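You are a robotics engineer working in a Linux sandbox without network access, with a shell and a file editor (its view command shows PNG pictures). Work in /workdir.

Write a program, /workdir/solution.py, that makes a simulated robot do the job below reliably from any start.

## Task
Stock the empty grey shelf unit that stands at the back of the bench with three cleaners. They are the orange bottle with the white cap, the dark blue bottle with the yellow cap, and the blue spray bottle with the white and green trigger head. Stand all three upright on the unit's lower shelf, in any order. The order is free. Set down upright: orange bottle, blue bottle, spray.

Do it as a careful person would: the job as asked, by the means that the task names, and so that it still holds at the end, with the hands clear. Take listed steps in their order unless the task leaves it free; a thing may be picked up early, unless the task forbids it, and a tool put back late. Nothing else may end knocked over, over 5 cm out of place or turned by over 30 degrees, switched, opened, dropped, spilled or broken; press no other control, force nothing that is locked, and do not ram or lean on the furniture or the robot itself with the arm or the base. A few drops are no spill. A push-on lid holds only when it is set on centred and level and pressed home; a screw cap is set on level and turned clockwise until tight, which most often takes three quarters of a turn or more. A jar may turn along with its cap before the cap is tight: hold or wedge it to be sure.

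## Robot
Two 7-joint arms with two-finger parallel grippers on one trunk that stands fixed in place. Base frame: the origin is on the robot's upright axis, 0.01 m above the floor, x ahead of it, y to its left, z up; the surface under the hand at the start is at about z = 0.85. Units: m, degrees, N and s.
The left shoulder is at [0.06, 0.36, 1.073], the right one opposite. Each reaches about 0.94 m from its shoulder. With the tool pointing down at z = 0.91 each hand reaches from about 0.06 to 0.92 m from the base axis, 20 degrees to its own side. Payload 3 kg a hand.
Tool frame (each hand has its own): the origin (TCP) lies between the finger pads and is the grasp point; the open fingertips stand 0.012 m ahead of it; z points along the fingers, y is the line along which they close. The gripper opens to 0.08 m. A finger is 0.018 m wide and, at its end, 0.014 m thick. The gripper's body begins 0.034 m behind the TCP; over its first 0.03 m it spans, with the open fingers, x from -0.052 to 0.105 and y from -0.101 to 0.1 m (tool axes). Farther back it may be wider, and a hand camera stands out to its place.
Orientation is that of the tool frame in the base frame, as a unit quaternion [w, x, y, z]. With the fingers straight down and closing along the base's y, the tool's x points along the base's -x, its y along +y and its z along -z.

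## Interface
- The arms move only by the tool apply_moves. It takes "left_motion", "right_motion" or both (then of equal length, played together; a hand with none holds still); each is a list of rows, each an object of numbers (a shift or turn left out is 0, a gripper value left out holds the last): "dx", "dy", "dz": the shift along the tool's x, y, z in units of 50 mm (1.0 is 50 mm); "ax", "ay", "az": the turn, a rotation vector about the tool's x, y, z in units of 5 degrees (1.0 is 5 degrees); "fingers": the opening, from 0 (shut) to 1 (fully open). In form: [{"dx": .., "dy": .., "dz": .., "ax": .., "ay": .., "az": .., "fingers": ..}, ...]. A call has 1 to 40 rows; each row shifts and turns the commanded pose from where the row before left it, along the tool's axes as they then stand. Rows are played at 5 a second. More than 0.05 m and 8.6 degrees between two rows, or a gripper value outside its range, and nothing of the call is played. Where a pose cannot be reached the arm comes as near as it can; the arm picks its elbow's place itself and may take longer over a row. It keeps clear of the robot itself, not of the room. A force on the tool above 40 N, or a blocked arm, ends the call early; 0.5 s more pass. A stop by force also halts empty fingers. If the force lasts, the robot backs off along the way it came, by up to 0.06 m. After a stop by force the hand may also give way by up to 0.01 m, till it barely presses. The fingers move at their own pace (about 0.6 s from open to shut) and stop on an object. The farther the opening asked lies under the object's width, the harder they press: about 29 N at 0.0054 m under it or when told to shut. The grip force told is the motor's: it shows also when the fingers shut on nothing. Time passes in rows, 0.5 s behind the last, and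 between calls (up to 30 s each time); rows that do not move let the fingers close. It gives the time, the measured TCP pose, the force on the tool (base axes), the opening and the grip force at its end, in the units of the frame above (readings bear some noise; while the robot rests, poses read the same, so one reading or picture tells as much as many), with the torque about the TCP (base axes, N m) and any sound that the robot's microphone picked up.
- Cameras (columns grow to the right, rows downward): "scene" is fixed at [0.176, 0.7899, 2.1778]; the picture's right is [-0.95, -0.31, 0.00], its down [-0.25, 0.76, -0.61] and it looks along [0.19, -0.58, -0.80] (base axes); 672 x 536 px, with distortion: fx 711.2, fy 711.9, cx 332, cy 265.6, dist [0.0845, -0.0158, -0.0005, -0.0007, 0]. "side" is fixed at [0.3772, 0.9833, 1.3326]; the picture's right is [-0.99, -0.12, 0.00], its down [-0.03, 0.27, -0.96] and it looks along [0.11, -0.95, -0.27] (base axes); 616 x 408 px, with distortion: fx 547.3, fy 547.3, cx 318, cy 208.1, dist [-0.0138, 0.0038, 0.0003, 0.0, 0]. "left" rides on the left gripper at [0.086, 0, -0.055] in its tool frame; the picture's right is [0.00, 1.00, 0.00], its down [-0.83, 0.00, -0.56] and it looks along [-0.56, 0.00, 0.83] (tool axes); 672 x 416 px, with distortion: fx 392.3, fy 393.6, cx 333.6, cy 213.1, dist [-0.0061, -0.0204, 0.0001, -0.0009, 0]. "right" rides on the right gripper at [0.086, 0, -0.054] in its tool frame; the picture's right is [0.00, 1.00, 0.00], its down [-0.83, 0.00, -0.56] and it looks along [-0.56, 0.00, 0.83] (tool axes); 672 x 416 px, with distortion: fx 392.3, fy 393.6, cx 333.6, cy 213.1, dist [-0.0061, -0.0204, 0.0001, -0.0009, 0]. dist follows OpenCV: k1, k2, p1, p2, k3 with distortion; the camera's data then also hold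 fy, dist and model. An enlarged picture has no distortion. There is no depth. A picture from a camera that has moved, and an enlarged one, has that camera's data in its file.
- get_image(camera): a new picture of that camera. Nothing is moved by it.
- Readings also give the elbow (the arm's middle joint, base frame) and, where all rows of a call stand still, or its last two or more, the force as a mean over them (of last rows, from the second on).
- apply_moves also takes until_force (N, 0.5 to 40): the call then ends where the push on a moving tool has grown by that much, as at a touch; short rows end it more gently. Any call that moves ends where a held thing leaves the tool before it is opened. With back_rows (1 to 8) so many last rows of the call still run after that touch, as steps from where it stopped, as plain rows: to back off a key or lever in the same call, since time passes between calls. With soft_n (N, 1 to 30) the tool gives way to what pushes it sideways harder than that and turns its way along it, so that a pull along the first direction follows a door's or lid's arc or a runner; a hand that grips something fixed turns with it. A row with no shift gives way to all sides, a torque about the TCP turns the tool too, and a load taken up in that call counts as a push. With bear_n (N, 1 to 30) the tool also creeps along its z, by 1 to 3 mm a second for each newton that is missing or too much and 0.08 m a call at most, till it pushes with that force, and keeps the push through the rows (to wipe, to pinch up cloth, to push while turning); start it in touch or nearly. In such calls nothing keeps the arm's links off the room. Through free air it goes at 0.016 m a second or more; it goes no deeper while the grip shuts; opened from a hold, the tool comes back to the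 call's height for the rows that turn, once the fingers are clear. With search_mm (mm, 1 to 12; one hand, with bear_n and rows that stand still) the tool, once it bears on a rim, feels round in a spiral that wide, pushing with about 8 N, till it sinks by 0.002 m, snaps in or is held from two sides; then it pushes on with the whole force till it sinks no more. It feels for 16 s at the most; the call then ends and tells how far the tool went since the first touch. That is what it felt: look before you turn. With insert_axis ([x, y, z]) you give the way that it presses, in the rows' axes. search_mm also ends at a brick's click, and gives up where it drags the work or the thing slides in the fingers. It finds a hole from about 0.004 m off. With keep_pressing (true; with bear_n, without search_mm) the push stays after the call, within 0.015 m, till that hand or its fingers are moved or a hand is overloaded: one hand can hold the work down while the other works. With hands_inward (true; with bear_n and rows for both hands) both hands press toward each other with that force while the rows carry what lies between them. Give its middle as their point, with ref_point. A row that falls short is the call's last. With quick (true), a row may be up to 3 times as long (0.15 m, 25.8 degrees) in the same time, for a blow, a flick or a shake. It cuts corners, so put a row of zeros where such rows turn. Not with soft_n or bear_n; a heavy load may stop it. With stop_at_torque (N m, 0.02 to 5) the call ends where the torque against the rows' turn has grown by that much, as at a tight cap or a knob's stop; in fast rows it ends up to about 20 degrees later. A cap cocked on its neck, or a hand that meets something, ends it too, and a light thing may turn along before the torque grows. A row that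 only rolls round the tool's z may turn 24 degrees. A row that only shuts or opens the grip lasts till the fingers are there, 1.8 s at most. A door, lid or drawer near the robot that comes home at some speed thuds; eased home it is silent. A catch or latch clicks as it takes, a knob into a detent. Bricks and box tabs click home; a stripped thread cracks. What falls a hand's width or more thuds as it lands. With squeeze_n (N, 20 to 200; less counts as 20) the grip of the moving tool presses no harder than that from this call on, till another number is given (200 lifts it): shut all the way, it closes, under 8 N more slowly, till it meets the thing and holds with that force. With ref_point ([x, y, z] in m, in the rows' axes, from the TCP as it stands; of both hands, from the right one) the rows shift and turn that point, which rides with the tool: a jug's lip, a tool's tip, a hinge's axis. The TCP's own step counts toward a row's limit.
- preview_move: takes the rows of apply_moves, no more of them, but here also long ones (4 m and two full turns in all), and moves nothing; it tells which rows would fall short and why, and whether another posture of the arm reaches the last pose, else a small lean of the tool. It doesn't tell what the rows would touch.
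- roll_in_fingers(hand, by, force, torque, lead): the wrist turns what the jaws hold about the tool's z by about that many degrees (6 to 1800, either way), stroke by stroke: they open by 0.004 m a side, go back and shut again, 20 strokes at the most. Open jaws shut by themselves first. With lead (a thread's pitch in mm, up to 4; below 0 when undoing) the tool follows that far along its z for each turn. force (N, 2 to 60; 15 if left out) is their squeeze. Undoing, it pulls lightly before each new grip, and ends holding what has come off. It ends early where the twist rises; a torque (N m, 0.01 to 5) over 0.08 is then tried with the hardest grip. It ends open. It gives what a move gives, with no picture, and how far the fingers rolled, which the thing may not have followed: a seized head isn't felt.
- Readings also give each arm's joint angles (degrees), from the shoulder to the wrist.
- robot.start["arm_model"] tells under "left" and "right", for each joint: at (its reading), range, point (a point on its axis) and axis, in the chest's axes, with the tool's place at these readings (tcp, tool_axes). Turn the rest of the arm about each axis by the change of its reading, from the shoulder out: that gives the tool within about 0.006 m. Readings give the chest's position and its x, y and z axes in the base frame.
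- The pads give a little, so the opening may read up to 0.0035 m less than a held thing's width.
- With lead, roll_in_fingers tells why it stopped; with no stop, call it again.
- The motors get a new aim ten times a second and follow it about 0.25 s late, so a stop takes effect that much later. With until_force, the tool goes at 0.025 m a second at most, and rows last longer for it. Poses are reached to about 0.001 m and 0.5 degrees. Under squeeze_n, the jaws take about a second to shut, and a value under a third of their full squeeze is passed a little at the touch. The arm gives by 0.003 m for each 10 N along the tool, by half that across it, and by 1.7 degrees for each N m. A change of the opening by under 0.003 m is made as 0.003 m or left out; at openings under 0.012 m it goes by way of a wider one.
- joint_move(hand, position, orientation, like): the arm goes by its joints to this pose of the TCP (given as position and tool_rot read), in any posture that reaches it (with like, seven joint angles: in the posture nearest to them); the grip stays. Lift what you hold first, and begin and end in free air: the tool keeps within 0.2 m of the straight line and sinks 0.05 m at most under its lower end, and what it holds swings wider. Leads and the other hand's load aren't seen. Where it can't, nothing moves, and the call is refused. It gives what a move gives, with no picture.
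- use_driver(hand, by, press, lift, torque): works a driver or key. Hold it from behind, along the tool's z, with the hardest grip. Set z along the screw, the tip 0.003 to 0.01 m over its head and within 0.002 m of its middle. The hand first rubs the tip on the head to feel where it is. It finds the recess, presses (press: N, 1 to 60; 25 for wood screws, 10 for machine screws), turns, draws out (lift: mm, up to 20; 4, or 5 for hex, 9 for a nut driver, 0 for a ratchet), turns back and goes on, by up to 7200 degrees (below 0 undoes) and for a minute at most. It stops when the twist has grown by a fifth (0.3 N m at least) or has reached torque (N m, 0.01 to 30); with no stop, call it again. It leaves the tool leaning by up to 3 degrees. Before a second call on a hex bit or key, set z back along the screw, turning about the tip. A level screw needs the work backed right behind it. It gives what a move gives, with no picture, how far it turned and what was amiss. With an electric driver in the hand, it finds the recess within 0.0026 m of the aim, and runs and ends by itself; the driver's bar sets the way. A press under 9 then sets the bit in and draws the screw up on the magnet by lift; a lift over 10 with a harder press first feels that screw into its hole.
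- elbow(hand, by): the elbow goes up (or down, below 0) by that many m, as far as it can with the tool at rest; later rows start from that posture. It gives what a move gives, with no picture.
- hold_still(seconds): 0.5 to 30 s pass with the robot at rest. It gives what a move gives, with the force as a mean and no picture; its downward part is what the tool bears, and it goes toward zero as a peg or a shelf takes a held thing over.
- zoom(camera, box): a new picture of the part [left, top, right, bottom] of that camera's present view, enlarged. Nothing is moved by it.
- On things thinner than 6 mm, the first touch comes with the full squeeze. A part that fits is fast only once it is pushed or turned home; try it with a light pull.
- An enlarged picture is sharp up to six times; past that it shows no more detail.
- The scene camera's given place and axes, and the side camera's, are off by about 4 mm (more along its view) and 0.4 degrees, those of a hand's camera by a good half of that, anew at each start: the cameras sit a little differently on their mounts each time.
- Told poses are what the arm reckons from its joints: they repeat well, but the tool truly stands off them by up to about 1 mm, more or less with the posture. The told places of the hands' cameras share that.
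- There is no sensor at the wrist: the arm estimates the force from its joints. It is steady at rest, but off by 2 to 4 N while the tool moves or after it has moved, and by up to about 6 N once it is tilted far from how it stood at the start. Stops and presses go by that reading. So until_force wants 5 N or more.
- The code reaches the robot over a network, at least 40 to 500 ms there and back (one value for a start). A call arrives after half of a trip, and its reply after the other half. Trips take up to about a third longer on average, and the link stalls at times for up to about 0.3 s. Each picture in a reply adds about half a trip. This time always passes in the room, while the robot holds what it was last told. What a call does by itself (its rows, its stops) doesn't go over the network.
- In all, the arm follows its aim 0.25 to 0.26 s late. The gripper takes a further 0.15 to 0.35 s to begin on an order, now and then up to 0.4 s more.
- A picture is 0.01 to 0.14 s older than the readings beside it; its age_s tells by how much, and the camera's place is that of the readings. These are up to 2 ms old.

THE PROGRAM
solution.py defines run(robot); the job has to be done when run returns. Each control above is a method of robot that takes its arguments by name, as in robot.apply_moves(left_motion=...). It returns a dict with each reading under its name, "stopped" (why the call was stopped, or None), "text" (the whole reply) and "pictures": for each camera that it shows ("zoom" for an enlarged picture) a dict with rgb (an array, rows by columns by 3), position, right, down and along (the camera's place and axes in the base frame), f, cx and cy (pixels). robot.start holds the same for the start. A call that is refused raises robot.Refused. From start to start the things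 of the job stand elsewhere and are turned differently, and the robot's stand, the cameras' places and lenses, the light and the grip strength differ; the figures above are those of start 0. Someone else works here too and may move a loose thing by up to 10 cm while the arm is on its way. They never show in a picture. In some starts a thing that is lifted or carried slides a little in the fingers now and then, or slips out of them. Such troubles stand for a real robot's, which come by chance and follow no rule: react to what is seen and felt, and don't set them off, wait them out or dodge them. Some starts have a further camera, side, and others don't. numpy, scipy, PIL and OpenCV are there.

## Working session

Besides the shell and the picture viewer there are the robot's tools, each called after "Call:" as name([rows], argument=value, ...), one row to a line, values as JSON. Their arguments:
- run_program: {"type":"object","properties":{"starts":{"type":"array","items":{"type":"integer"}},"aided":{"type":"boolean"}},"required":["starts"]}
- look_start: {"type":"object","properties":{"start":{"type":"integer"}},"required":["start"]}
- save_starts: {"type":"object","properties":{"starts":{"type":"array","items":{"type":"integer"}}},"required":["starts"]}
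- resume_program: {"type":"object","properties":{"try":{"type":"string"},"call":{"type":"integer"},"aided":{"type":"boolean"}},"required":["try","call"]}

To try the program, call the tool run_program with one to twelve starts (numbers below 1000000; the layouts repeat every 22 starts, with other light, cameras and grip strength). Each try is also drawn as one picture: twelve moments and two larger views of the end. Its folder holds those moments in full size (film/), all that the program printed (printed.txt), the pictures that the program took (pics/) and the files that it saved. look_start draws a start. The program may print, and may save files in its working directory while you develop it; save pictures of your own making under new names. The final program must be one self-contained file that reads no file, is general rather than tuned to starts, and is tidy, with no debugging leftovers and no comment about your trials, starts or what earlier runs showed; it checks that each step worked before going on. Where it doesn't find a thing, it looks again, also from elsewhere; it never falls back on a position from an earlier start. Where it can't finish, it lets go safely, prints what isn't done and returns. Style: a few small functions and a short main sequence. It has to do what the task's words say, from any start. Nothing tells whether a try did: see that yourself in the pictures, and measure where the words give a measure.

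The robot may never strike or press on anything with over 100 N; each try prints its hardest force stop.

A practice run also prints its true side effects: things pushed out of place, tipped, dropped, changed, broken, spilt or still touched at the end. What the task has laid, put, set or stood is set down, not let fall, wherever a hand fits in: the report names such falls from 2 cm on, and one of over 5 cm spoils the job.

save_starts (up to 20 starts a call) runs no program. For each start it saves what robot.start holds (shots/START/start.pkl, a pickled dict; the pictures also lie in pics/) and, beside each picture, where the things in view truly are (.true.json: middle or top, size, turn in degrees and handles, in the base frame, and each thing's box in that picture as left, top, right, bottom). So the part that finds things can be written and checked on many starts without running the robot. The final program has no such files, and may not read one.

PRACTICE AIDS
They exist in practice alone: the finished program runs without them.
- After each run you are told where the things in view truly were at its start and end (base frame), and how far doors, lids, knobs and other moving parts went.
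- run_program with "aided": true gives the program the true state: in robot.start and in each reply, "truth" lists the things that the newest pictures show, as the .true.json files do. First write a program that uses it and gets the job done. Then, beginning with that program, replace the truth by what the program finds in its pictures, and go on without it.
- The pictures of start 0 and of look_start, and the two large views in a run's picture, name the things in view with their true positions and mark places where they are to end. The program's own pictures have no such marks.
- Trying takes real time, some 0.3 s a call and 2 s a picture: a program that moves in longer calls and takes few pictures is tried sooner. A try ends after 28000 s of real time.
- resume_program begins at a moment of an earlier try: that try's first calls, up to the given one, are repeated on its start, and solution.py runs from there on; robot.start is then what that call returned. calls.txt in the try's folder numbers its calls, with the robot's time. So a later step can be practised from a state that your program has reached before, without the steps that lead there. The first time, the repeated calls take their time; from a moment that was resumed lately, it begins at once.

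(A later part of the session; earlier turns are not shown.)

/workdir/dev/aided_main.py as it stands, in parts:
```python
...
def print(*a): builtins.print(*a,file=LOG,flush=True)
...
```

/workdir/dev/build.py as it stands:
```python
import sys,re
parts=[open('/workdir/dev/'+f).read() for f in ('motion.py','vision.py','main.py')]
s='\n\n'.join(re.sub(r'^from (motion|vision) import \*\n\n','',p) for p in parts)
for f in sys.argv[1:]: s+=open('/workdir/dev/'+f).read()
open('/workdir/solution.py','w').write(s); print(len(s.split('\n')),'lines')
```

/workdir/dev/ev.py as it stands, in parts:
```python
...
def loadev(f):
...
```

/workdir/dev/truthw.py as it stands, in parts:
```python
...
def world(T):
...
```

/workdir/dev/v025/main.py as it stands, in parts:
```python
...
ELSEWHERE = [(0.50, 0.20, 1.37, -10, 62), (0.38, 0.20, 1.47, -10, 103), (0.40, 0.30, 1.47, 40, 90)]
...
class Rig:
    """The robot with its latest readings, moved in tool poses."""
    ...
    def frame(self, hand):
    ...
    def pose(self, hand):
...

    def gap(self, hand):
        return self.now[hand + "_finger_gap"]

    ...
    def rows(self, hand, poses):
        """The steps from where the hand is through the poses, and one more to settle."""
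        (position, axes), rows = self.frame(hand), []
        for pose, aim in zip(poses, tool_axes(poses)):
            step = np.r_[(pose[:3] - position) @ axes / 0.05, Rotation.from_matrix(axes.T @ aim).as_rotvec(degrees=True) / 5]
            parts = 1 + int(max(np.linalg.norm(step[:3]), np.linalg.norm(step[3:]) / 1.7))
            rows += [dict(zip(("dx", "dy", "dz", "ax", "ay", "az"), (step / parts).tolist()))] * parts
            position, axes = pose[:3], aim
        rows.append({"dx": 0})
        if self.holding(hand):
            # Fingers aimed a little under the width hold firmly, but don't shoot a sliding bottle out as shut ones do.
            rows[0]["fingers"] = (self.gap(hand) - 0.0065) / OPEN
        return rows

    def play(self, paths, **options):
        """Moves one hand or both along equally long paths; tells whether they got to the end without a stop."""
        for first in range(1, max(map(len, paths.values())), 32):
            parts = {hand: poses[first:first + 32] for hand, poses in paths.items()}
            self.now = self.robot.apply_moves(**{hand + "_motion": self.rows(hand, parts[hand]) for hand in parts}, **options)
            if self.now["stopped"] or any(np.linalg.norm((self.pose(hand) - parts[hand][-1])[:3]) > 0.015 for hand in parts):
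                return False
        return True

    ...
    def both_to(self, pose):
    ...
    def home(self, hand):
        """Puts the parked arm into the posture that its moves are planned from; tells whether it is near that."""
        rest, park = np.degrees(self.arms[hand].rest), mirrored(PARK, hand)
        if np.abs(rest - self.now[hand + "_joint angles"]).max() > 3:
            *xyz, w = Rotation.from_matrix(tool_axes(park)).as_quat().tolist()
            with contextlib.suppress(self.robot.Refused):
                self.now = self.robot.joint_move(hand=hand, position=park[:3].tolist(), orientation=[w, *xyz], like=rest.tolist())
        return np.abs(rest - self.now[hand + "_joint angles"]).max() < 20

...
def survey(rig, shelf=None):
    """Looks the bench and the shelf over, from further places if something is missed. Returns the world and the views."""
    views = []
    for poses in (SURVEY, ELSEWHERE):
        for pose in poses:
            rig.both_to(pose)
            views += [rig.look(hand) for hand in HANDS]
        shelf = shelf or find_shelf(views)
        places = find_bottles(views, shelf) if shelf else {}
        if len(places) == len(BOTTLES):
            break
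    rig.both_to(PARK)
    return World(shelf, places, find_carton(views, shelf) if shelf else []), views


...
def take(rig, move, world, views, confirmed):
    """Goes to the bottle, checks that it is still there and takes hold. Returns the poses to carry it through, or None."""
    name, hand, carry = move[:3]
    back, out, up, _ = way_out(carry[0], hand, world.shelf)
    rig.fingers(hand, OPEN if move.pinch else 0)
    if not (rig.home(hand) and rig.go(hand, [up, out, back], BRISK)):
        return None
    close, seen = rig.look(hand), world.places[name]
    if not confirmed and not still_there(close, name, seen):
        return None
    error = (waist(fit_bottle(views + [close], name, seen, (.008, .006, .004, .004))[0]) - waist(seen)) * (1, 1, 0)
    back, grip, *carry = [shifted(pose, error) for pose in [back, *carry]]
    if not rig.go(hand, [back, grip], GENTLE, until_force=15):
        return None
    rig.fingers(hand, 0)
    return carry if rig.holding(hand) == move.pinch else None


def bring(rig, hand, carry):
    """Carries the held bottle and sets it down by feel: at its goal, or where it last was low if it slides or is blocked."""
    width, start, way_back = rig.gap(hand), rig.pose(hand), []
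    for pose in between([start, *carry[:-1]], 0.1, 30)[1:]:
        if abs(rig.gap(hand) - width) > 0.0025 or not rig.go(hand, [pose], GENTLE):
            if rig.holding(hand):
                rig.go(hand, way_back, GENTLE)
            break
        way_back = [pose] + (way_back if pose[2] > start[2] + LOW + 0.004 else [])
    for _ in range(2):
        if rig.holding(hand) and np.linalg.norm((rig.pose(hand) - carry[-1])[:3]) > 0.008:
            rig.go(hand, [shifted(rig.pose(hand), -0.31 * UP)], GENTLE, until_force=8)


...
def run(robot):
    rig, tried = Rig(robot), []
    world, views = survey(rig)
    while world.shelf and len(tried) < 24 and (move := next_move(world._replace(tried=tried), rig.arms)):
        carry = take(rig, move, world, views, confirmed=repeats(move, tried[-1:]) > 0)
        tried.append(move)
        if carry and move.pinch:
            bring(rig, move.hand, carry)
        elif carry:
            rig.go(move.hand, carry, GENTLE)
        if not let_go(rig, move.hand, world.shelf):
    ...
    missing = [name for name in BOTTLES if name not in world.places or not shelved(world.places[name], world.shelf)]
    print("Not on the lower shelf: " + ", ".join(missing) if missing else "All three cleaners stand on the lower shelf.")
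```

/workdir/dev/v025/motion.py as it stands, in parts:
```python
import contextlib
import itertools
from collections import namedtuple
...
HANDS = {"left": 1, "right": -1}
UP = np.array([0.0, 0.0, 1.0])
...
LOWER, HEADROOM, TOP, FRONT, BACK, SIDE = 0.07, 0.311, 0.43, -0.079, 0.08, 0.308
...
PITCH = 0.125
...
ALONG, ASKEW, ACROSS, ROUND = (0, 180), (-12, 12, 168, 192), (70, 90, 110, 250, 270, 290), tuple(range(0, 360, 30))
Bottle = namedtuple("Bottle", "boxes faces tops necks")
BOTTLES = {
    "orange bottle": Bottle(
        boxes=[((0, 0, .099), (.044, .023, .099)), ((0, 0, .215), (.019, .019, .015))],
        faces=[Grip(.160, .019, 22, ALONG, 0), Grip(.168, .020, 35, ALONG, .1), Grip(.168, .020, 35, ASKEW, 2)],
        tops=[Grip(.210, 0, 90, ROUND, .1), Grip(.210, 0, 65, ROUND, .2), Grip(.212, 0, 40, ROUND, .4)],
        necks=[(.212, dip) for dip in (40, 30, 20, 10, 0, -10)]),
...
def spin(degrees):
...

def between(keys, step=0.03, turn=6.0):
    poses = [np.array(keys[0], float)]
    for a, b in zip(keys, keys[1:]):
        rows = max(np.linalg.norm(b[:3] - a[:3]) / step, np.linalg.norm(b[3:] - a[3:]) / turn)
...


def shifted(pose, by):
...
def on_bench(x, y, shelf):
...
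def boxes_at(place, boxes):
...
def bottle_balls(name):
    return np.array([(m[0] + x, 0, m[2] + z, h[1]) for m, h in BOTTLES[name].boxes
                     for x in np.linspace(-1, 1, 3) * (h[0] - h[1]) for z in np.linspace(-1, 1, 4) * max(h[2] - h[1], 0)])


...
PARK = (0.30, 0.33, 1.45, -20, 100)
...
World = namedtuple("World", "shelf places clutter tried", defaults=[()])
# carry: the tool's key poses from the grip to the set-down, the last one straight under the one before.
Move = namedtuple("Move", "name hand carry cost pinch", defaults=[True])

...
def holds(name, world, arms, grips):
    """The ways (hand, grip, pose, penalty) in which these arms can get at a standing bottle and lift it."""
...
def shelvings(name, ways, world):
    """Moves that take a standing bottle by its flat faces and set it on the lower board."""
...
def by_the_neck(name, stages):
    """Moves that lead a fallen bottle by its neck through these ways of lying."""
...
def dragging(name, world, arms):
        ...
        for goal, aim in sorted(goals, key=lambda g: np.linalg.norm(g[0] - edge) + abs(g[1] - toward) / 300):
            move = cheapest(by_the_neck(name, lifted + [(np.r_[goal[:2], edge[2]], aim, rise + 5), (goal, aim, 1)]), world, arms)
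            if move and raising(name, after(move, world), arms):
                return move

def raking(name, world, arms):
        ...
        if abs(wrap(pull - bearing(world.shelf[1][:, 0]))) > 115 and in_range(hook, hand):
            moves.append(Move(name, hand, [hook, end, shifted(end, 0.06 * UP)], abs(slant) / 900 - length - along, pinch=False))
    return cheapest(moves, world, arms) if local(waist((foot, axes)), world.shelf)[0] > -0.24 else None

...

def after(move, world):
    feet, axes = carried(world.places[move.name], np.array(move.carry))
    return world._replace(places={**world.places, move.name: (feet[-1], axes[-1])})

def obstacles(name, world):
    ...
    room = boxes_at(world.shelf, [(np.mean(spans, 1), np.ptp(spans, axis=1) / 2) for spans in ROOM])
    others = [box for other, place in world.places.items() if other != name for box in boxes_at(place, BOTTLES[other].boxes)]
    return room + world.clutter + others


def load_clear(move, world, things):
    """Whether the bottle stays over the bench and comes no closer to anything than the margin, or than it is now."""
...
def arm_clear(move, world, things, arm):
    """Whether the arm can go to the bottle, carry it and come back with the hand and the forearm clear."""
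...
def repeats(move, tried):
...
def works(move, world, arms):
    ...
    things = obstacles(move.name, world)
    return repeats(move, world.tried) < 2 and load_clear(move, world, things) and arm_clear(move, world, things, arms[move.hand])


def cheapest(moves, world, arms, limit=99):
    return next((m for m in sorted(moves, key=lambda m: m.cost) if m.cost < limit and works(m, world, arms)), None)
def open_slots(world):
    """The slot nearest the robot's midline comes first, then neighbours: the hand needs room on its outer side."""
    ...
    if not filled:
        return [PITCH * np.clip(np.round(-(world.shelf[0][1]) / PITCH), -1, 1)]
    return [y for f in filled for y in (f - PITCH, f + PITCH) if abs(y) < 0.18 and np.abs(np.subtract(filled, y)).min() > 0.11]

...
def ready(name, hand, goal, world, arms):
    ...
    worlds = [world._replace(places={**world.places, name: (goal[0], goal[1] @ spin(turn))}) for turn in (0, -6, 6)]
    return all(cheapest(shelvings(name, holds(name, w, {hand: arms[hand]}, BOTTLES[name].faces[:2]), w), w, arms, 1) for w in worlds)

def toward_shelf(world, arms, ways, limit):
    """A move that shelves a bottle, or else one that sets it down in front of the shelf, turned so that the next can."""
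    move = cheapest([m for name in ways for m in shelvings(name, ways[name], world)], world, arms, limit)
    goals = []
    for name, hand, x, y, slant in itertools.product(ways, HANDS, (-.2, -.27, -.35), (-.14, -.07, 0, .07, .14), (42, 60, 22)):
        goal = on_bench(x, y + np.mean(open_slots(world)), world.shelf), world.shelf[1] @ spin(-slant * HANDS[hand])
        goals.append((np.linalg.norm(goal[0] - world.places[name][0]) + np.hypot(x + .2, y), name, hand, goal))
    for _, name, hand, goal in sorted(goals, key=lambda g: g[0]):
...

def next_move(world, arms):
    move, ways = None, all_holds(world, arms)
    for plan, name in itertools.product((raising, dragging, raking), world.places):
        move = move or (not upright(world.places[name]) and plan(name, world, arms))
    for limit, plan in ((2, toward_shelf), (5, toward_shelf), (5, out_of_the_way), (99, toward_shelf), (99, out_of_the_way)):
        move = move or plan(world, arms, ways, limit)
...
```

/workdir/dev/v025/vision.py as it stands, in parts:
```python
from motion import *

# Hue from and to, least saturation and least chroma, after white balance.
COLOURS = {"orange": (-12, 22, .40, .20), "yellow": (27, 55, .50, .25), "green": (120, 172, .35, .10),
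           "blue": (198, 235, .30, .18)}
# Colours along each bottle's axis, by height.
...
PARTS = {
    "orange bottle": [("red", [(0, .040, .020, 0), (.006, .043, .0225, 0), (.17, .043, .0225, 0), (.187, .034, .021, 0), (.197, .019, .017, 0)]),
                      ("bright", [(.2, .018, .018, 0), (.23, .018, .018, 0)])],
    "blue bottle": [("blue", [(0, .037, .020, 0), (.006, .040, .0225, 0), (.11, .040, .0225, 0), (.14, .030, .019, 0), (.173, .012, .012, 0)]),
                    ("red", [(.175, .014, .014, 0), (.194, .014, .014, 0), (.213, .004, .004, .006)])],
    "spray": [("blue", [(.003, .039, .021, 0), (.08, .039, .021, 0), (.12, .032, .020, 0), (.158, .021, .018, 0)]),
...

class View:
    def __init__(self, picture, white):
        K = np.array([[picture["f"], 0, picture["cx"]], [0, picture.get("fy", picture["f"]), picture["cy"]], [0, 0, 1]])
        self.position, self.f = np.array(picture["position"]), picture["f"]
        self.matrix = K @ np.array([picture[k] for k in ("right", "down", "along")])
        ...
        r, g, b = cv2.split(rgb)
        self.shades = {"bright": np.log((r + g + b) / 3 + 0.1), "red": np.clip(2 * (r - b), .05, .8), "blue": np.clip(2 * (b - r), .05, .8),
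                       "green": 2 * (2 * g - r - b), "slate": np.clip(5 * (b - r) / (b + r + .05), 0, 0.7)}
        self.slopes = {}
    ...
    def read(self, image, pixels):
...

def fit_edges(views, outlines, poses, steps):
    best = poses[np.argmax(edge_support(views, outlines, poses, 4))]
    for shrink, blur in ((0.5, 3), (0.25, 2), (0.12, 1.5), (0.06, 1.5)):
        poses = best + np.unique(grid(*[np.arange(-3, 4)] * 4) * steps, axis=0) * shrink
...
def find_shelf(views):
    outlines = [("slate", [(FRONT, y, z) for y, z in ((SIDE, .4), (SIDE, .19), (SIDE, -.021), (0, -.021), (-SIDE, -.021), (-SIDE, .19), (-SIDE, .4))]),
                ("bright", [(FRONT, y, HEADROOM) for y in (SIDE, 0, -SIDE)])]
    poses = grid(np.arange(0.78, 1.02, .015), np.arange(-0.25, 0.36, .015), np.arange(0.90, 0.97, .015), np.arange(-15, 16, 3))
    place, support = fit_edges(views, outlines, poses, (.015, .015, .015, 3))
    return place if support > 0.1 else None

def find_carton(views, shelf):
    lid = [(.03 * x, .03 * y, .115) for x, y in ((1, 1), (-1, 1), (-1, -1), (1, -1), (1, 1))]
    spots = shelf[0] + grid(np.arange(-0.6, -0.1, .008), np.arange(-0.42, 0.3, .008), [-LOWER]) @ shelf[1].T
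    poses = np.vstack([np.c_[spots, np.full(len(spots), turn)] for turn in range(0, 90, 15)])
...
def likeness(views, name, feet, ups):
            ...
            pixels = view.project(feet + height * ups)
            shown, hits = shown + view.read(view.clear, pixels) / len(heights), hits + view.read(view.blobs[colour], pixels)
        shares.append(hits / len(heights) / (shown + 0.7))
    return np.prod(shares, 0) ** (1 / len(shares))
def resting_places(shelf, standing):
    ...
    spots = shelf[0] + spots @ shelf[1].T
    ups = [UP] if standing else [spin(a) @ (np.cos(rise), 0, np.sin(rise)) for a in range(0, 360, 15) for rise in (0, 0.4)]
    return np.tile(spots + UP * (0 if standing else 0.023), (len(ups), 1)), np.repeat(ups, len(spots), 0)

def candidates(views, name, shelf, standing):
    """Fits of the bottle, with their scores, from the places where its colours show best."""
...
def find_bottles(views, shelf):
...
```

```bash
cd /workdir/dev; python - <<'E'
def edit(f,pairs):
    s=open(f).read()
    for a,b in pairs:
        assert s.count(a)==1,(f,a)
        s=s.replace(a,b)
    open(f,'w').write(s)
edit('motion.py',[
('import contextlib\n','''"""Stands three cleaners upright on the lower shelf of the shelf unit.

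The hand cameras survey the bench; one collision-free move is planned from what they show and is carried out;
then the bench is surveyed again, until all three bottles are seen standing on the shelf.
"""
import contextlib
'''),
('''    return np.array([(m[0] + x, 0, m[2] + z, h[1]) for m, h in BOTTLES[name].boxes
                     for x in np.linspace(-1, 1, 3) * (h[0] - h[1]) for z in np.linspace(-1, 1, 4) * max(h[2] - h[1], 0)])''',
'''    return np.array([(middle[0] + x, 0, middle[2] + z, thick) for middle, (wide, thick, tall) in BOTTLES[name].boxes
                     for x in np.linspace(-1, 1, 3) * (wide - thick)
                     for z in np.linspace(-1, 1, 4) * max(tall - thick, 0)])'''),
('''            move = cheapest(by_the_neck(name, lifted + [(np.r_[goal[:2], edge[2]], aim, rise + 5), (goal, aim, 1)]), world, arms)
''','''            stages = lifted + [(np.r_[goal[:2], edge[2]], aim, rise + 5), (goal, aim, 1)]
            move = cheapest(by_the_neck(name, stages), world, arms)
'''),
('''            moves.append(Move(name, hand, [hook, end, shifted(end, 0.06 * UP)], abs(slant) / 900 - length - along, pinch=False))
''','''            cost = abs(slant) / 900 - length - along
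            moves.append(Move(name, hand, [hook, end, shifted(end, 0.06 * UP)], cost, pinch=False))
'''),
('''    others = [box for other, place in world.places.items() if other != name for box in boxes_at(place, BOTTLES[other].boxes)]
''','''    others = [box for other, place in world.places.items() if other != name
              for box in boxes_at(place, BOTTLES[other].boxes)]
'''),
('''    return repeats(move, world.tried) < 2 and load_clear(move, world, things) and arm_clear(move, world, things, arms[move.hand])''',
'''    return (repeats(move, world.tried) < 2 and load_clear(move, world, things)
            and arm_clear(move, world, things, arms[move.hand]))'''),
('''np.round(-(world.shelf[0][1]) / PITCH)''','np.round(-world.shelf[0][1] / PITCH)'),
('''    return [y for f in filled for y in (f - PITCH, f + PITCH) if abs(y) < 0.18 and np.abs(np.subtract(filled, y)).min() > 0.11]''',
'''    beside = np.clip([y + step for y in filled for step in (-PITCH, PITCH)], -0.18, 0.18)
    return [y for y in beside if np.abs(np.subtract(filled, y)).min() > 0.11]'''),
('''    return all(cheapest(shelvings(name, holds(name, w, {hand: arms[hand]}, BOTTLES[name].faces[:2]), w), w, arms, 1) for w in worlds)''',
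'''    arm, grips = {hand: arms[hand]}, BOTTLES[name].faces[:2]
    return all(cheapest(shelvings(name, holds(name, w, arm, grips), w), w, arm, limit=1) for w in worlds)'''),
('''"""A move that shelves a bottle, or else one that sets it down in front of the shelf, turned so that the next can."""''',
'''"""A move that shelves a bottle, or else one that sets it before the shelf, turned so that the next move can."""'''),
('''    goals = []
    for name, hand, x, y, slant in itertools.product(ways, HANDS, (-.2, -.27, -.35), (-.14, -.07, 0, .07, .14), (42, 60, 22)):
        goal = on_bench(x, y + np.mean(open_slots(world)), world.shelf), world.shelf[1] @ spin(-slant * HANDS[hand])
''','''    goals, middle = [], np.mean(open_slots(world) or [0])
    for name, hand, x, y, slant in itertools.product(
            ways, HANDS, (-.2, -.27, -.35), (-.14, -.07, 0, .07, .14), (42, 60, 22)):
        goal = on_bench(x, middle + y, world.shelf), world.shelf[1] @ spin(-slant * HANDS[hand])
'''),
('''def next_move(world, arms):
''','''def next_move(world, arms):
    """Fallen bottles come first; then the moves of least risk. None when nothing is left or nothing is possible."""
'''),
('''    for limit, plan in ((2, toward_shelf), (5, toward_shelf), (5, out_of_the_way), (99, toward_shelf), (99, out_of_the_way)):''',
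'''    for plan, limit in ((toward_shelf, 2), (toward_shelf, 5), (out_of_the_way, 5),
                        (toward_shelf, np.inf), (out_of_the_way, np.inf)):'''),
('limit=99','limit=np.inf'),
('''Bottle = namedtuple("Bottle", "boxes faces tops necks")''','''# Boxes (middle, half sizes) round it, its grips when it stands, and those (height, dip) on its neck when it lies.
Bottle = namedtuple("Bottle", "boxes faces tops necks")'''),
('''# carry: the tool's key poses from the grip to the set-down, the last one straight under the one before.
''','''# carry: the tool's key poses from the grip to the set-down. pinch: false where the shut fingers only push.
'''),
('''def between(keys, step=0.03, turn=6.0):
''','''def between(keys, step=0.03, turn=6.0):
    """Poses along straight lines through the key poses, at most a step and a turn apart."""
'''),
('''def after(move, world):
''','''def after(move, world):
    """The world as this move would leave it."""
'''),
])
edit('vision.py',[
('from motion import *\n\n','from motion import *\n\n# ---------------------------------------------------------------- seeing\n\n'),
('(.17, .043, .0225, 0), (.187,','(.17, .043, .0225, 0),\n                               (.187,'),
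('(.11, .040, .0225, 0), (.14,','(.11, .040, .0225, 0),\n                              (.14,'),
('''class View:
''','''class View:
    """A hand camera's picture as maps of colours and shades, with the fingers masked out."""

'''),
(''' "blue": np.clip(2 * (b - r), .05, .8),
                       "green": 2 * (2 * g - r - b), "slate"''','''
                       "blue": np.clip(2 * (b - r), .05, .8), "green": 2 * (2 * g - r - b),
                       "slate"'''),
('''def fit_edges(views, outlines, poses, steps):
''','''def fit_edges(views, outlines, poses, steps):
    """The best of these poses, refined in ever finer steps, as a place; and its support."""
'''),
('''    outlines = [("slate", [(FRONT, y, z) for y, z in ((SIDE, .4), (SIDE, .19), (SIDE, -.021), (0, -.021), (-SIDE, -.021), (-SIDE, .19), (-SIDE, .4))]),
''','''    rim = (SIDE, .4), (SIDE, .19), (SIDE, -.021), (0, -.021), (-SIDE, -.021), (-SIDE, .19), (-SIDE, .4)
    outlines = [("slate", [(FRONT, y, z) for y, z in rim]),
'''),
('np.arange(0.90, 0.97, .015), np.arange(-15, 16, 3))','np.arange(0.90, 0.97, .015),\n                 np.arange(-15, 16, 3))'),
('''def find_carton(views, shelf):
''','''def find_carton(views, shelf):
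    """The small white carton on the bench, as a list of boxes to keep clear of."""
'''),
('''            shown, hits = shown + view.read(view.clear, pixels) / len(heights), hits + view.read(view.blobs[colour], pixels)
''','''            shown += view.read(view.clear, pixels) / len(heights)
            hits += view.read(view.blobs[colour], pixels) / len(heights)
'''),
('hits / len(heights) / (shown + 0.7)','hits / (shown + 0.7)'),
('''    ups = [UP] if standing else [spin(a) @ (np.cos(rise), 0, np.sin(rise)) for a in range(0, 360, 15) for rise in (0, 0.4)]
''','''    ups = [UP] if standing else [spin(toward) @ (np.cos(rise), 0, np.sin(rise))
                                 for toward in range(0, 360, 15) for rise in (0, 0.4)]
'''),
])
edit('main.py',[
('''            step = np.r_[(pose[:3] - position) @ axes / 0.05, Rotation.from_matrix(axes.T @ aim).as_rotvec(degrees=True) / 5]
            parts = 1 + int(max(np.linalg.norm(step[:3]), np.linalg.norm(step[3:]) / 1.7))
            rows += [dict(zip(("dx", "dy", "dz", "ax", "ay", "az"), (step / parts).tolist()))] * parts
''','''            shift = (pose[:3] - position) @ axes / 0.05
            turn = Rotation.from_matrix(axes.T @ aim).as_rotvec(degrees=True) / 5
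            parts = 1 + int(max(np.linalg.norm(shift), np.linalg.norm(turn) / 1.7))
            rows += [dict(zip(("dx", "dy", "dz", "ax", "ay", "az"), (np.r_[shift, turn] / parts).tolist()))] * parts
'''),
('''            self.now = self.robot.apply_moves(**{hand + "_motion": self.rows(hand, parts[hand]) for hand in parts}, **options)
            if self.now["stopped"] or any(np.linalg.norm((self.pose(hand) - parts[hand][-1])[:3]) > 0.015 for hand in parts):
''','''            motions = {hand + "_motion": self.rows(hand, part) for hand, part in parts.items()}
            self.now = self.robot.apply_moves(**motions, **options)
            if self.now["stopped"] or any(self.distance(hand, part[-1]) > 0.015 for hand, part in parts.items()):
'''),
('''    def gap(self, hand):
''','''    def distance(self, hand, pose):
        return np.linalg.norm(self.frame(hand)[0] - pose[:3])

    def gap(self, hand):
'''),
('np.linalg.norm((rig.pose(hand) - carry[-1])[:3]) > 0.008','rig.distance(hand, carry[-1]) > 0.008'),
('orientation=[w, *xyz], like','orientation=[w, *xyz],\n                                                 like'),
('"""Looks the bench and the shelf over, from further places if something is missed. Returns the world and the views."""','"""Looks the bench and the shelf over, also from elsewhere if something is missed. Returns the world and views."""'),
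('''        places = find_bottles(views, shelf) if shelf else {}
        if len(places) == len(BOTTLES):
''','''        places, clutter = (find_bottles(views, shelf), find_carton(views, shelf)) if shelf else ({}, [])
        if clutter and len(places) == len(BOTTLES):
'''),
('World(shelf, places, find_carton(views, shelf) if shelf else []), views','World(shelf, places, clutter), views'),
('"""Goes to the bottle, checks that it is still there and takes hold. Returns the poses to carry it through, or None."""',
 '''"""Goes to the bottle and takes hold of it. Returns the poses to carry it through, or None.

    It stops short if a close look misses the bottle, unless two surveys in a row have confirmed its place.
    """'''),
('"""Carries the held bottle and sets it down by feel: at its goal, or where it last was low if it slides or is blocked."""','"""Carries the bottle and sets it down by feel: at its goal or, if it slides or is blocked, where it was last low."""'),
('''    print("Not on the lower shelf: " + ", ".join(missing) if missing else "All three cleaners stand on the lower shelf.")''',
'''    print("Not on the lower shelf: " + ", ".join(missing) if missing else "All three stand on the lower shelf.")'''),
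])
E
python build.py; awk 'length>120{print FILENAME":"FNR": "$0}' ../solution.py; python -m pyflakes ../solution.py 2>&1 | head; sed -n '/^def survey/,$p' ../solution.py
cat > x_else.py <<'E'

def _run(robot):
    global SURVEY
    rig=Rig(robot); W,views=survey(rig); keep=SURVEY
    SURVEY=keep[-1:]+ELSEWHERE
    for p in SURVEY: print(rig.both_to(p),rig.pose('left')*1000,rig.pose('right')*1000,rig.now['stopped'])
    rig.both_to(PARK); W,views=survey(rig,W.shelf)
    cv2.imwrite('else.png',np.vstack([np.hstack([cv2.resize(v.picture['rgb'][::-1,::-1,::-1],None,fx=.6,fy=.6) for v in views[2+k::2]]) for k in (0,1)]))
    print([rig.home(h) for h in HANDS])
E
python build.py hooks.py x_else.py
```

```text
843 lines
../solution.py:803:     """Carries the bottle and sets it down by feel: at its goal or, if it slides or is blocked, where it was last low."""
python3.13: No module named pyflakes
def survey(rig, shelf=None):
    """Looks the bench and the shelf over, also from elsewhere if something is missed. Returns the world and views."""
    views = []
    for poses in (SURVEY, ELSEWHERE):
        for pose in poses:
            rig.both_to(pose)
            views += [rig.look(hand) for hand in HANDS]
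        shelf = shelf or find_shelf(views)
        places, clutter = (find_bottles(views, shelf), find_carton(views, shelf)) if shelf else ({}, [])
        if clutter and len(places) == len(BOTTLES):
            break
    rig.both_to(PARK)
    return World(shelf, places, clutter), views


def still_there(view, name, place):
    return fit_bottle([view], name, place, [0.005])[1] > 0.17


def take(rig, move, world, views, confirmed):
    """Goes to the bottle and takes hold of it. Returns the poses to carry it through, or None.

    It stops short if a close look misses the bottle, unless two surveys in a row have confirmed its place.
    """
    name, hand, carry = move[:3]
    back, out, up, _ = way_out(carry[0], hand, world.shelf)
    rig.fingers(hand, OPEN if move.pinch else 0)
    if not (rig.home(hand) and rig.go(hand, [up, out, back], BRISK)):
        return None
    close, seen = rig.look(hand), world.places[name]
    if not confirmed and not still_there(close, name, seen):
        return None
    error = (waist(fit_bottle(views + [close], name, seen, (.008, .006, .004, .004))[0]) - waist(seen)) * (1, 1, 0)
    back, grip, *carry = [shifted(pose, error) for pose in [back, *carry]]
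    if not rig.go(hand, [back, grip], GENTLE, until_force=15):
        return None
    rig.fingers(hand, 0)
    return carry if rig.holding(hand) == move.pinch else None


def bring(rig, hand, carry):
    """Carries the bottle and sets it down by feel: at its goal or, if it slides or is blocked, where it was last low."""
    width, start, way_back = rig.gap(hand), rig.pose(hand), []
    for pose in between([start, *carry[:-1]], 0.1, 30)[1:]:
        if abs(rig.gap(hand) - width) > 0.0025 or not rig.go(hand, [pose], GENTLE):
            if rig.holding(hand):
                rig.go(hand, way_back, GENTLE)
            break
        way_back = [pose] + (way_back if pose[2] > start[2] + LOW + 0.004 else [])
    for _ in range(2):
        if rig.holding(hand) and rig.distance(hand, carry[-1]) > 0.008:
            rig.go(hand, [shifted(rig.pose(hand), -0.31 * UP)], GENTLE, until_force=8)


def let_go(rig, hand, shelf):
    """Opens the fingers and parks the hand; tells whether it came free."""
    for _ in range(3):
        rig.fingers(hand, OPEN)
        back, *rest = way_out(rig.pose(hand), hand, shelf)
        if rig.go(hand, [back], STEADY) and rig.go(hand, rest, BRISK):
            return True
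    return False


def run(robot):
    rig, tried = Rig(robot), []
    world, views = survey(rig)
    while world.shelf and len(tried) < 24 and (move := next_move(world._replace(tried=tried), rig.arms)):
        carry = take(rig, move, world, views, confirmed=repeats(move, tried[-1:]) > 0)
        tried.append(move)
        if carry and move.pinch:
            bring(rig, move.hand, carry)
        elif carry:
            rig.go(move.hand, carry, GENTLE)
        if not let_go(rig, move.hand, world.shelf):
            print(f"The {move.hand} hand is open but can't be drawn back.")
            break
        views.clear()
        world, views = survey(rig, world.shelf)
    missing = [name for name in BOTTLES if name not in world.places or not shelved(world.places[name], world.shelf)]
    print("Not on the lower shelf: " + ", ".join(missing) if missing else "All three stand on the lower shelf.")
922 lines
```

Call:
run_program(starts=[14], aided=true)

```text
start 14: the program ran to its end; ended at 65 s after 39 calls; force stops 0; side effects: none; picture: runs/026_start14/film.png
truly, at the start (base frame, m): bathroom cleaner bottle middle [0.327, 0.183, 0.964], turned 22.0 degrees; lower display shelf top [0.857, 0.085, 0.921], turned -87.0 degrees; toilet gel bottle middle [0.259, -0.276, 0.945], turned -164.0 degrees; glass cleaner spray middle [0.338, 0.016, 0.98], turned -51.0 degrees; bathroom cleaner cap middle [0.327, 0.183, 1.065], turned 22.0 degrees; front glass spray trigger middle [0.318, 0.041, 1.064], turned to -0.0 degrees (shut 0.0, open 20.0); print key middle [0.717, -0.374, 0.953], slid to -0.0 (shut 0.0, open 0.002); boxed bulb middle [0.644, -0.238, 0.908], turned -75.0 degrees; clear key middle [0.72, -0.429, 0.953], slid to -0.0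 (shut 0.0, open 0.002); labeller roll lid middle [0.805, -0.399, 0.957], turned to -0.0 degrees (shut 0.0, open 105.0); toilet gel cap middle [0.259, -0.276, 1.046], turned -164.0 degrees; price labeller middle [0.77, -0.461, 0.958], turned -87.0 degrees
truly, at the end (base frame, m): bathroom cleaner bottle middle [0.327, 0.183, 0.964], turned 22.0 degrees; lower display shelf top [0.857, 0.085, 0.921], turned -87.0 degrees; toilet gel bottle middle [0.259, -0.276, 0.945], turned -164.0 degrees; glass cleaner spray middle [0.338, 0.016, 0.98], turned -51.0 degrees; bathroom cleaner cap middle [0.327, 0.183, 1.065], turned 22.0 degrees; toilet gel cap middle [0.259, -0.276, 1.046], turned -164.0 degrees
truly, parts that move: front glass spray trigger turns from 0 (shut) to 20 (open) degrees: -0 at the start, -0 to -0 on the way, -0 at the end; print key slides from 0 (shut) to 2 (open) mm: -0 at the start, -0 to -0 on the way, -0 at the end; clear key slides from 0 (shut) to 2 (open) mm: -0 at the start, -0 to -0 on the way, -0 at the end; labeller roll lid turns from 0 (shut) to 105 (open) degrees: -0 at the start, -0 to -0 on the way, -0 at the end
True [   420.    220.   1420. -18043.  72187.] [  420.  -220.  1421. 18187. 72042.] None
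True [   501.    199.   1370. -10431.  62111.] [  500.  -200.  1369.  9823. 61648.] None
True [   378.    199.   1470.  -9936. 102571.] [   380.   -200.   1471.  10059. 102921.] None
True [  400.   300.  1471. 40240. 90362.] [   400.   -300.   1470. -40133.  90108.] None
[np.True_, np.True_]
```

View /workdir/runs/026_start14/else.png

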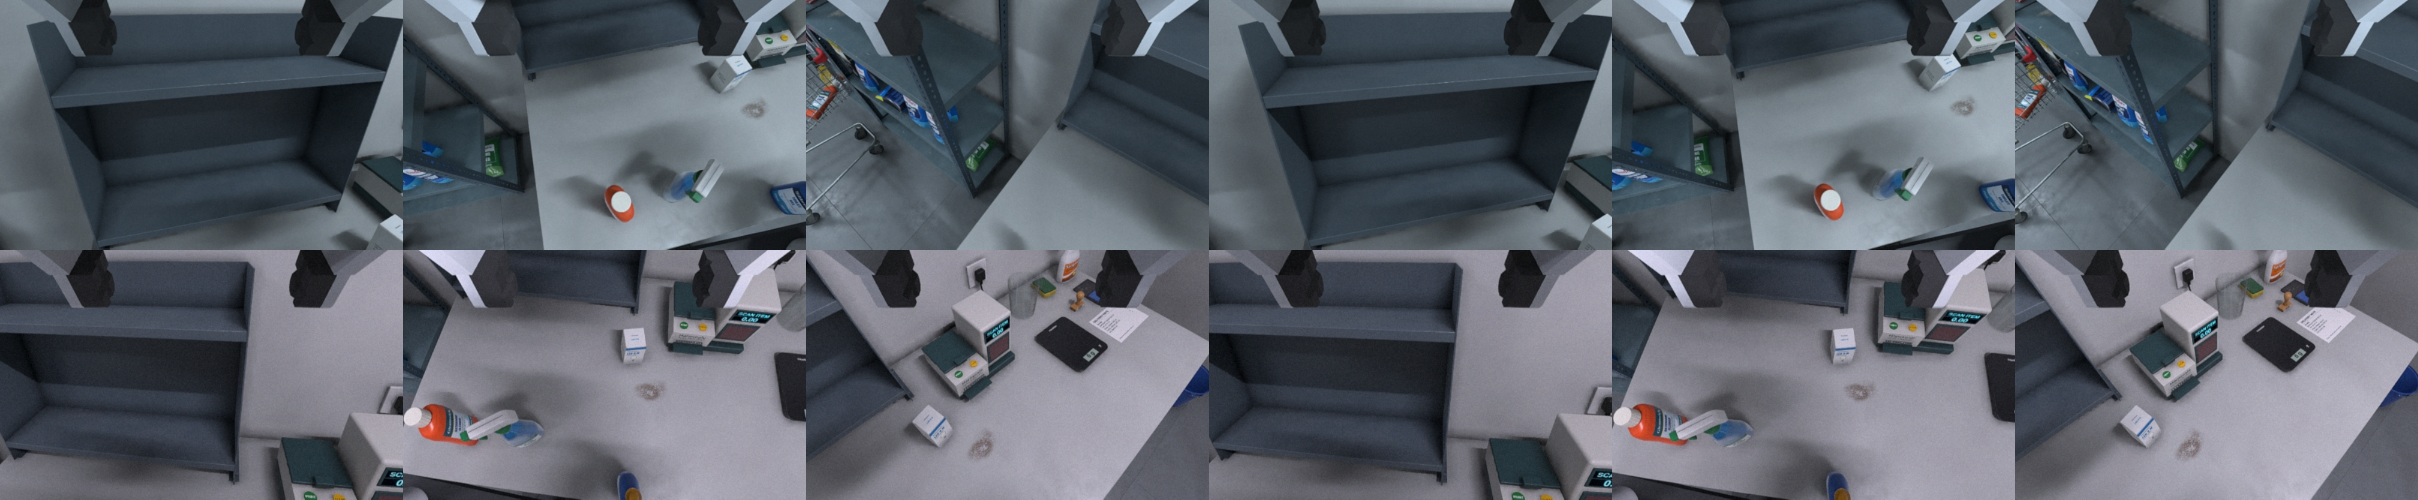

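```bash
cd /workdir/dev; cut -c1-220 ../runs/026_start14/log.txt; cat > t11.py <<'E'
from ev import *
import vision
a=loadev('../runs/026_start14/ev01_survey.pkl'); b=loadev('../runs/026_start14/ev02_survey.pkl')
fe=vision.fit_edges
def f(*k):
    r=fe(*k); print('   support',round(r[1],3),r[0][0].round(3)); return r
vision.fit_edges=f
for tag,V in (('main',a['views']),('both',a['views']+b['views'][2:8]),('else',b['views'][2:8])):
    print(tag); s=find_shelf(V); find_carton(V,s)
    print('  ',[round(max([c[0] for st in (True,False) for c in candidates(V,n,s,st)],default=0),2) for n in BOTTLES])
E
OMP_NUM_THREADS=1 python t11.py
```

```text
SURVEY c10 ev1 n=6 ora up [-525.  126.  -70.] err[-3. -2. -1.] 4 | blu up [-619. -327.  -70.] err[-5. -1. -1.] 3 | spr up [-518.  -47.  -70.] err[-3. -1. -1.] 1 | box[-2. -1.]
SURVEY c37 ev2 n=14 ora up [-523.  125.  -70.] err[-1. -4. -1.] 2 | blu NOT FOUND | spr up [-519.  -55.  -70.] err[ -4. -10.  -1.] 0 | box[-1. -1.]
   homed
   homed
main
   support 0.351 [0.855 0.082 0.92 ]
   support 0.516 [ 0.642 -0.239  0.85 ]
   [np.float64(0.35), np.float64(0.37), np.float64(0.35)]
both
   support 0.297 [0.855 0.083 0.921]
   support 0.392 [ 0.643 -0.239  0.851]
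   [np.float64(0.4), np.float64(0.38), np.float64(0.33)]
else
   support 0.249 [0.857 0.084 0.92 ]
   support 0.259 [ 0.643 -0.238  0.85 ]
   [np.float64(0.36), np.float64(0.04), np.float64(0.2)]
```

```bash
cd /workdir/dev; sed -i 's/at its goal or, if it slides or is blocked, where it was last low\./at its goal, or back on the bench if it slides or is blocked./' main.py; python build.py; awk 'length>120' ../solution.py; grep -n -i -E 'open\(|pickle|truth|debug|log\(' ../solution.py
```

```text
843 lines
509:        self.shades = {"bright": np.log((r + g + b) / 3 + 0.1), "red": np.clip(2 * (r - b), .05, .8),
```

Call:
run_program(starts=[108,109,110,111,112])

```text
start 108: the program ran to its end; ended at 399 s after 174 calls; force stops 0; side effects: none; picture: runs/027_start108/film.png
truly, at the start (base frame, m): bathroom cleaner bottle middle [0.395, 0.144, 0.97], turned 121.0 degrees; lower display shelf top [0.894, 0.038, 0.928], turned -83.0 degrees; toilet gel bottle middle [0.456, -0.178, 0.951], turned 136.0 degrees; glass cleaner spray middle [0.66, -0.042, 0.986], turned 169.0 degrees; toilet gel cap middle [0.456, -0.178, 1.052], turned 136.0 degrees; front glass spray trigger middle [0.691, -0.048, 1.071], turned to -0.0 degrees (shut 0.0, open 20.0); bathroom cleaner cap middle [0.395, 0.144, 1.072], turned 121.0 degrees; boxed bulb middle [0.723, -0.225, 0.915], turned -71.0 degrees; print key middle [0.781, -0.428, 0.959], slid to -0.0 (shut 0.0, open 0.002); clear key middle [0.787, -0.483, 0.959], slid to -0.0 (shut 0.0, open 0.002); labeller roll lid middle [0.87, -0.448, 0.963], turned to -0.0 degrees (shut 0.0, open 105.0)
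truly, at the end (base frame, m): bathroom cleaner bottle middle [0.864, 0.155, 1.04], turned 173.0 degrees; lower display shelf top [0.894, 0.038, 0.928], turned -83.0 degrees; toilet gel bottle middle [0.897, -0.091, 1.021], turned -159.0 degrees; glass cleaner spray middle [0.892, 0.04, 1.056], turned -137.0 degrees
truly, parts that move: front glass spray trigger turns from 0 (shut) to 20 (open) degrees: -0 at the start, -0 to -0 on the way, -0 at the end; print key slides from 0 (shut) to 2 (open) mm: -0 at the start, -0 to -0 on the way, -0 at the end; clear key slides from 0 (shut) to 2 (open) mm: -0 at the start, -0 to -0 on the way, -0 at the end; labeller roll lid turns from 0 (shut) to 105 (open) degrees: -0 at the start, -0 to -0 on the way, -0 at the end; left bench drawer slides from 0 (shut) to 330 (open) mm: 0 at the start, 0 to 0 on the way, 0 at the end
All three stand on the lower shelf.

start 109: the program ran to its end; ended at 326 s after 156 calls; force stops 0; side effects: none; picture: runs/027_start109/film.png
truly, at the start (base frame, m): bathroom cleaner bottle middle [0.331, 0.322, 0.98], turned -37.0 degrees; lower display shelf top [0.891, 0.227, 0.937], turned -83.0 degrees; toilet gel bottle middle [0.45, -0.19, 0.961], turned -175.0 degrees; glass cleaner spray middle [0.373, 0.059, 0.996], turned 144.0 degrees; bathroom cleaner cap middle [0.331, 0.322, 1.081], turned -37.0 degrees; front glass spray trigger middle [0.398, 0.041, 1.08], turned to -0.0 degrees (shut 0.0, open 20.0); toilet gel cap middle [0.45, -0.19, 1.062], turned -175.0 degrees; boxed bulb middle [0.694, -0.108, 0.924], turned -71.0 degrees; print key middle [0.778, -0.239, 0.969], slid to -0.0 (shut 0.0, open 0.002); clear key middle [0.785, -0.293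, 0.969], slid to -0.0 (shut 0.0, open 0.002)
truly, at the end (base frame, m): bathroom cleaner bottle middle [0.882, 0.228, 1.05], turned -37.0 degrees; lower display shelf top [0.891, 0.227, 0.937], turned -83.0 degrees; toilet gel bottle middle [0.867, 0.351, 1.031], turned 165.0 degrees; glass cleaner spray middle [0.902, 0.099, 1.066], turned 149.0 degrees
truly, parts that move: front glass spray trigger turns from 0 (shut) to 20 (open) degrees: -0 at the start, -0 to -0 on the way, -0 at the end; print key slides from 0 (shut) to 2 (open) mm: -0 at the start, -0 to -0 on the way, -0 at the end; clear key slides from 0 (shut) to 2 (open) mm: -0 at the start, -0 to -0 on the way, -0 at the end; labeller roll lid turns from 0 (shut) to 105 (open) degrees: -0 at the start, -0 to -0 on the way, -0 at the end
All three stand on the lower shelf.

start 110: the program ran to its end; ended at 336 s after 143 calls; force stops 0; side effects: none; picture: runs/027_start110/film.png
truly, at the start (base frame, m): bathroom cleaner bottle middle [0.37, 0.163, 0.963], turned 33.0 degrees; lower display shelf top [0.886, 0.024, 0.92], turned -91.0 degrees; toilet gel bottle middle [0.271, -0.296, 0.944], turned 2.0 degrees; glass cleaner spray middle [0.422, -0.036, 0.979], turned 1.0 degrees; front glass spray trigger middle [0.39, -0.036, 1.063], turned to -0.0 degrees (shut 0.0, open 20.0); toilet gel cap middle [0.271, -0.296, 1.045], turned 2.0 degrees; bathroom cleaner cap middle [0.37, 0.163, 1.065], turned 33.0 degrees; boxed bulb middle [0.67, -0.284, 0.908], turned -79.0 degrees; print key middle [0.715, -0.425, 0.952], slid to -0.0 (shut 0.0, open 0.002); clear key middle [0.715, -0.48, 0.952], slid to -0.0 (shut 0.0, open 0.002)
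truly, at the end (base frame, m): bathroom cleaner bottle middle [0.876, -0.098, 1.033], turned 10.0 degrees; lower display shelf top [0.886, 0.024, 0.92], turned -91.0 degrees; toilet gel bottle middle [0.881, 0.152, 1.014], turned 158.0 degrees; glass cleaner spray middle [0.869, 0.027, 1.049], turned 2.0 degrees
truly, parts that move: front glass spray trigger turns from 0 (shut) to 20 (open) degrees: -0 at the start, -0 to -0 on the way, -0 at the end; print key slides from 0 (shut) to 2 (open) mm: -0 at the start, -0 to -0 on the way, -0 at the end; clear key slides from 0 (shut) to 2 (open) mm: -0 at the start, -0 to -0 on the way, -0 at the end; left bench drawer slides from 0 (shut) to 330 (open) mm: 0 at the start, 0 to 0 on the way, 0 at the end; labeller roll lid turns from 0 (shut) to 105 (open) degrees: -0 at the start, -0 to -0 on the way, -0 at the end
All three stand on the lower shelf.

start 111: the program ran to its end; ended at 503 s after 252 calls; force stops 0; side effects: glass spray tipped; picture: runs/027_start111/film.png
truly, at the start (base frame, m): bathroom cleaner bottle middle [0.392, 0.109, 0.969], turned -4.0 degrees; lower display shelf top [0.925, -0.073, 0.926], turned -92.0 degrees; toilet gel bottle middle [0.393, 0.014, 0.95], turned 67.0 degrees; glass cleaner spray middle [0.753, -0.088, 0.985], turned 10.0 degrees; bathroom cleaner cap middle [0.392, 0.109, 1.071], turned -4.0 degrees; toilet gel cap middle [0.393, 0.014, 1.051], turned 67.0 degrees; front glass spray trigger middle [0.722, -0.093, 1.07], turned to -0.0 degrees (shut 0.0, open 20.0); boxed bulb middle [0.717, -0.311, 0.914], turned -80.0 degrees; print key middle [0.743, -0.517, 0.958], slid to -0.0 (shut 0.0, open 0.002); clear key middle [0.741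, -0.572, 0.958], slid to -0.0 (shut 0.0, open 0.002)
truly, at the end (base frame, m): bathroom cleaner bottle middle [0.907, -0.082, 1.039], turned -1.0 degrees; lower display shelf top [0.925, -0.073, 0.926], turned -92.0 degrees; toilet gel bottle middle [0.924, 0.049, 1.02], turned 27.0 degrees; glass cleaner spray middle [0.81, -0.092, 0.879], turned -178.0 degrees
truly, parts that move: front glass spray trigger turns from 0 (shut) to 20 (open) degrees: -0 at the start, -0 to -0 on the way, -0 at the end; print key slides from 0 (shut) to 2 (open) mm: -0 at the start, -0 to -0 on the way, -0 at the end; clear key slides from 0 (shut) to 2 (open) mm: -0 at the start, -0 to -0 on the way, -0 at the end
Not on the lower shelf: spray

start 112: the program ran to its end; ended at 324 s after 136 calls; force stops 0; side effects: none; picture: runs/027_start112/film.png
truly, at the start (base frame, m): bathroom cleaner bottle middle [0.419, 0.129, 0.978], turned -78.0 degrees; lower display shelf top [0.904, -0.024, 0.935], turned -93.0 degrees; toilet gel bottle middle [0.295, -0.283, 0.959], turned 95.0 degrees; glass cleaner spray middle [0.664, 0.121, 0.994], turned 155.0 degrees; bathroom cleaner cap middle [0.419, 0.129, 1.079], turned -78.0 degrees; front glass spray trigger middle [0.693, 0.108, 1.078], turned to -0.0 degrees (shut 0.0, open 20.0); toilet gel cap middle [0.295, -0.283, 1.06], turned 95.0 degrees; boxed bulb middle [0.692, -0.282, 0.922], turned -81.0 degrees; print key middle [0.717, -0.465, 0.967], slid to -0.0 (shut 0.0, open 0.002); clear key middle [0.714, -0.52, 0.967], slid to -0.0 (shut 0.0, open 0.002)
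truly, at the end (base frame, m): bathroom cleaner bottle middle [0.904, -0.025, 1.048], turned -152.0 degrees; lower display shelf top [0.904, -0.024, 0.935], turned -93.0 degrees; toilet gel bottle middle [0.894, -0.152, 1.029], turned 19.0 degrees; glass cleaner spray middle [0.908, 0.096, 1.064], turned 151.0 degrees
truly, parts that move: front glass spray trigger turns from 0 (shut) to 20 (open) degrees: -0 at the start, -0 to -0 on the way, -0 at the end; print key slides from 0 (shut) to 2 (open) mm: -0 at the start, -0 to -0 on the way, -0 at the end; clear key slides from 0 (shut) to 2 (open) mm: -0 at the start, -0 to -0 on the way, -0 at the end; labeller roll lid turns from 0 (shut) to 105 (open) degrees: -0 at the start, -0 to -0 on the way, -0 at the end
All three stand on the lower shelf.
```

View /workdir/runs/027_start111/film.png

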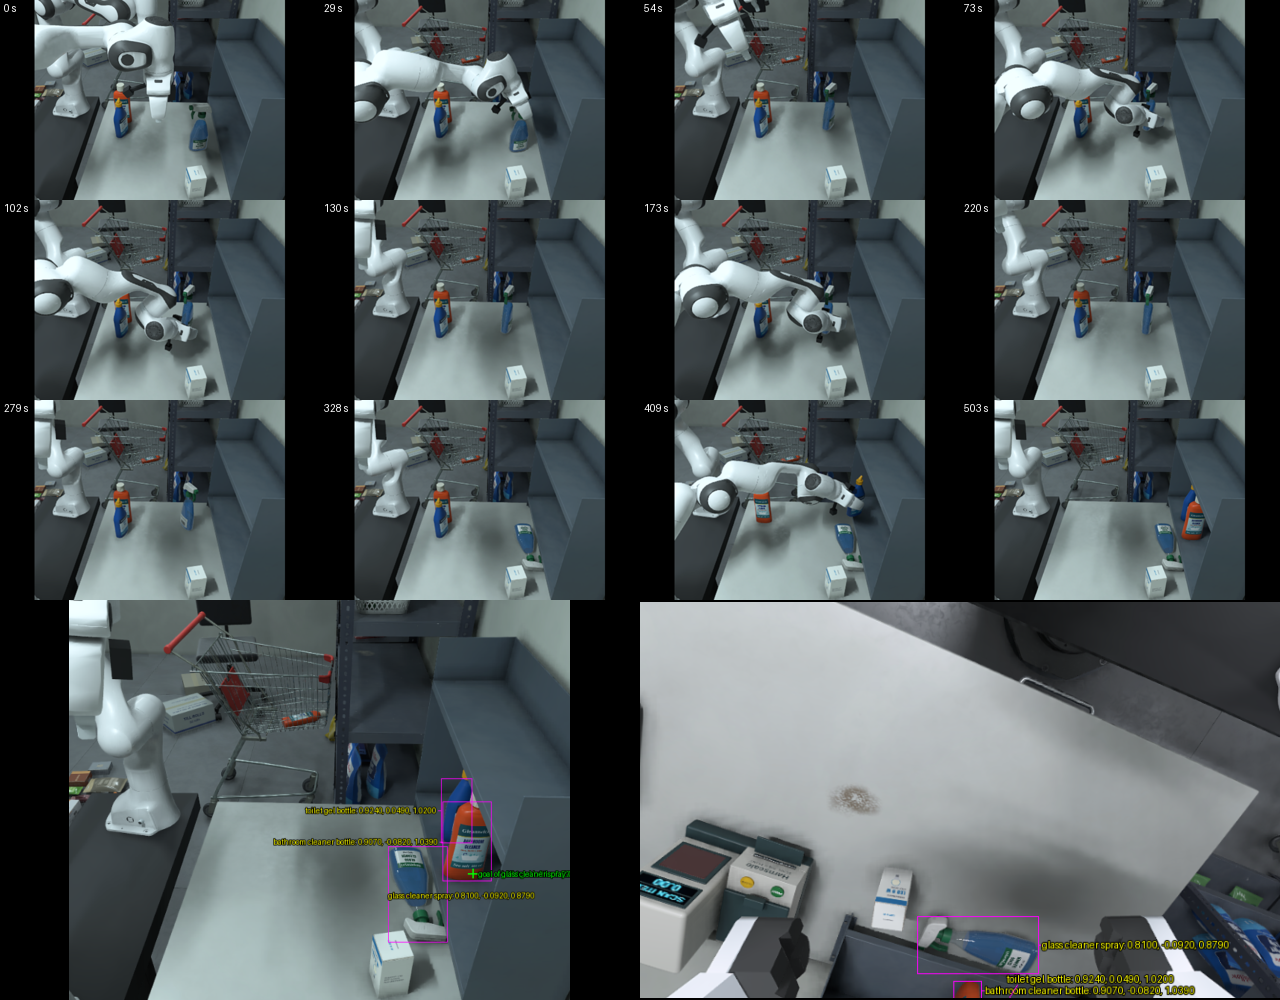

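```bash
cd /workdir/dev; cp ../solution.py solution_v027.py; python build.py hooks.py
```

```text
913 lines
```

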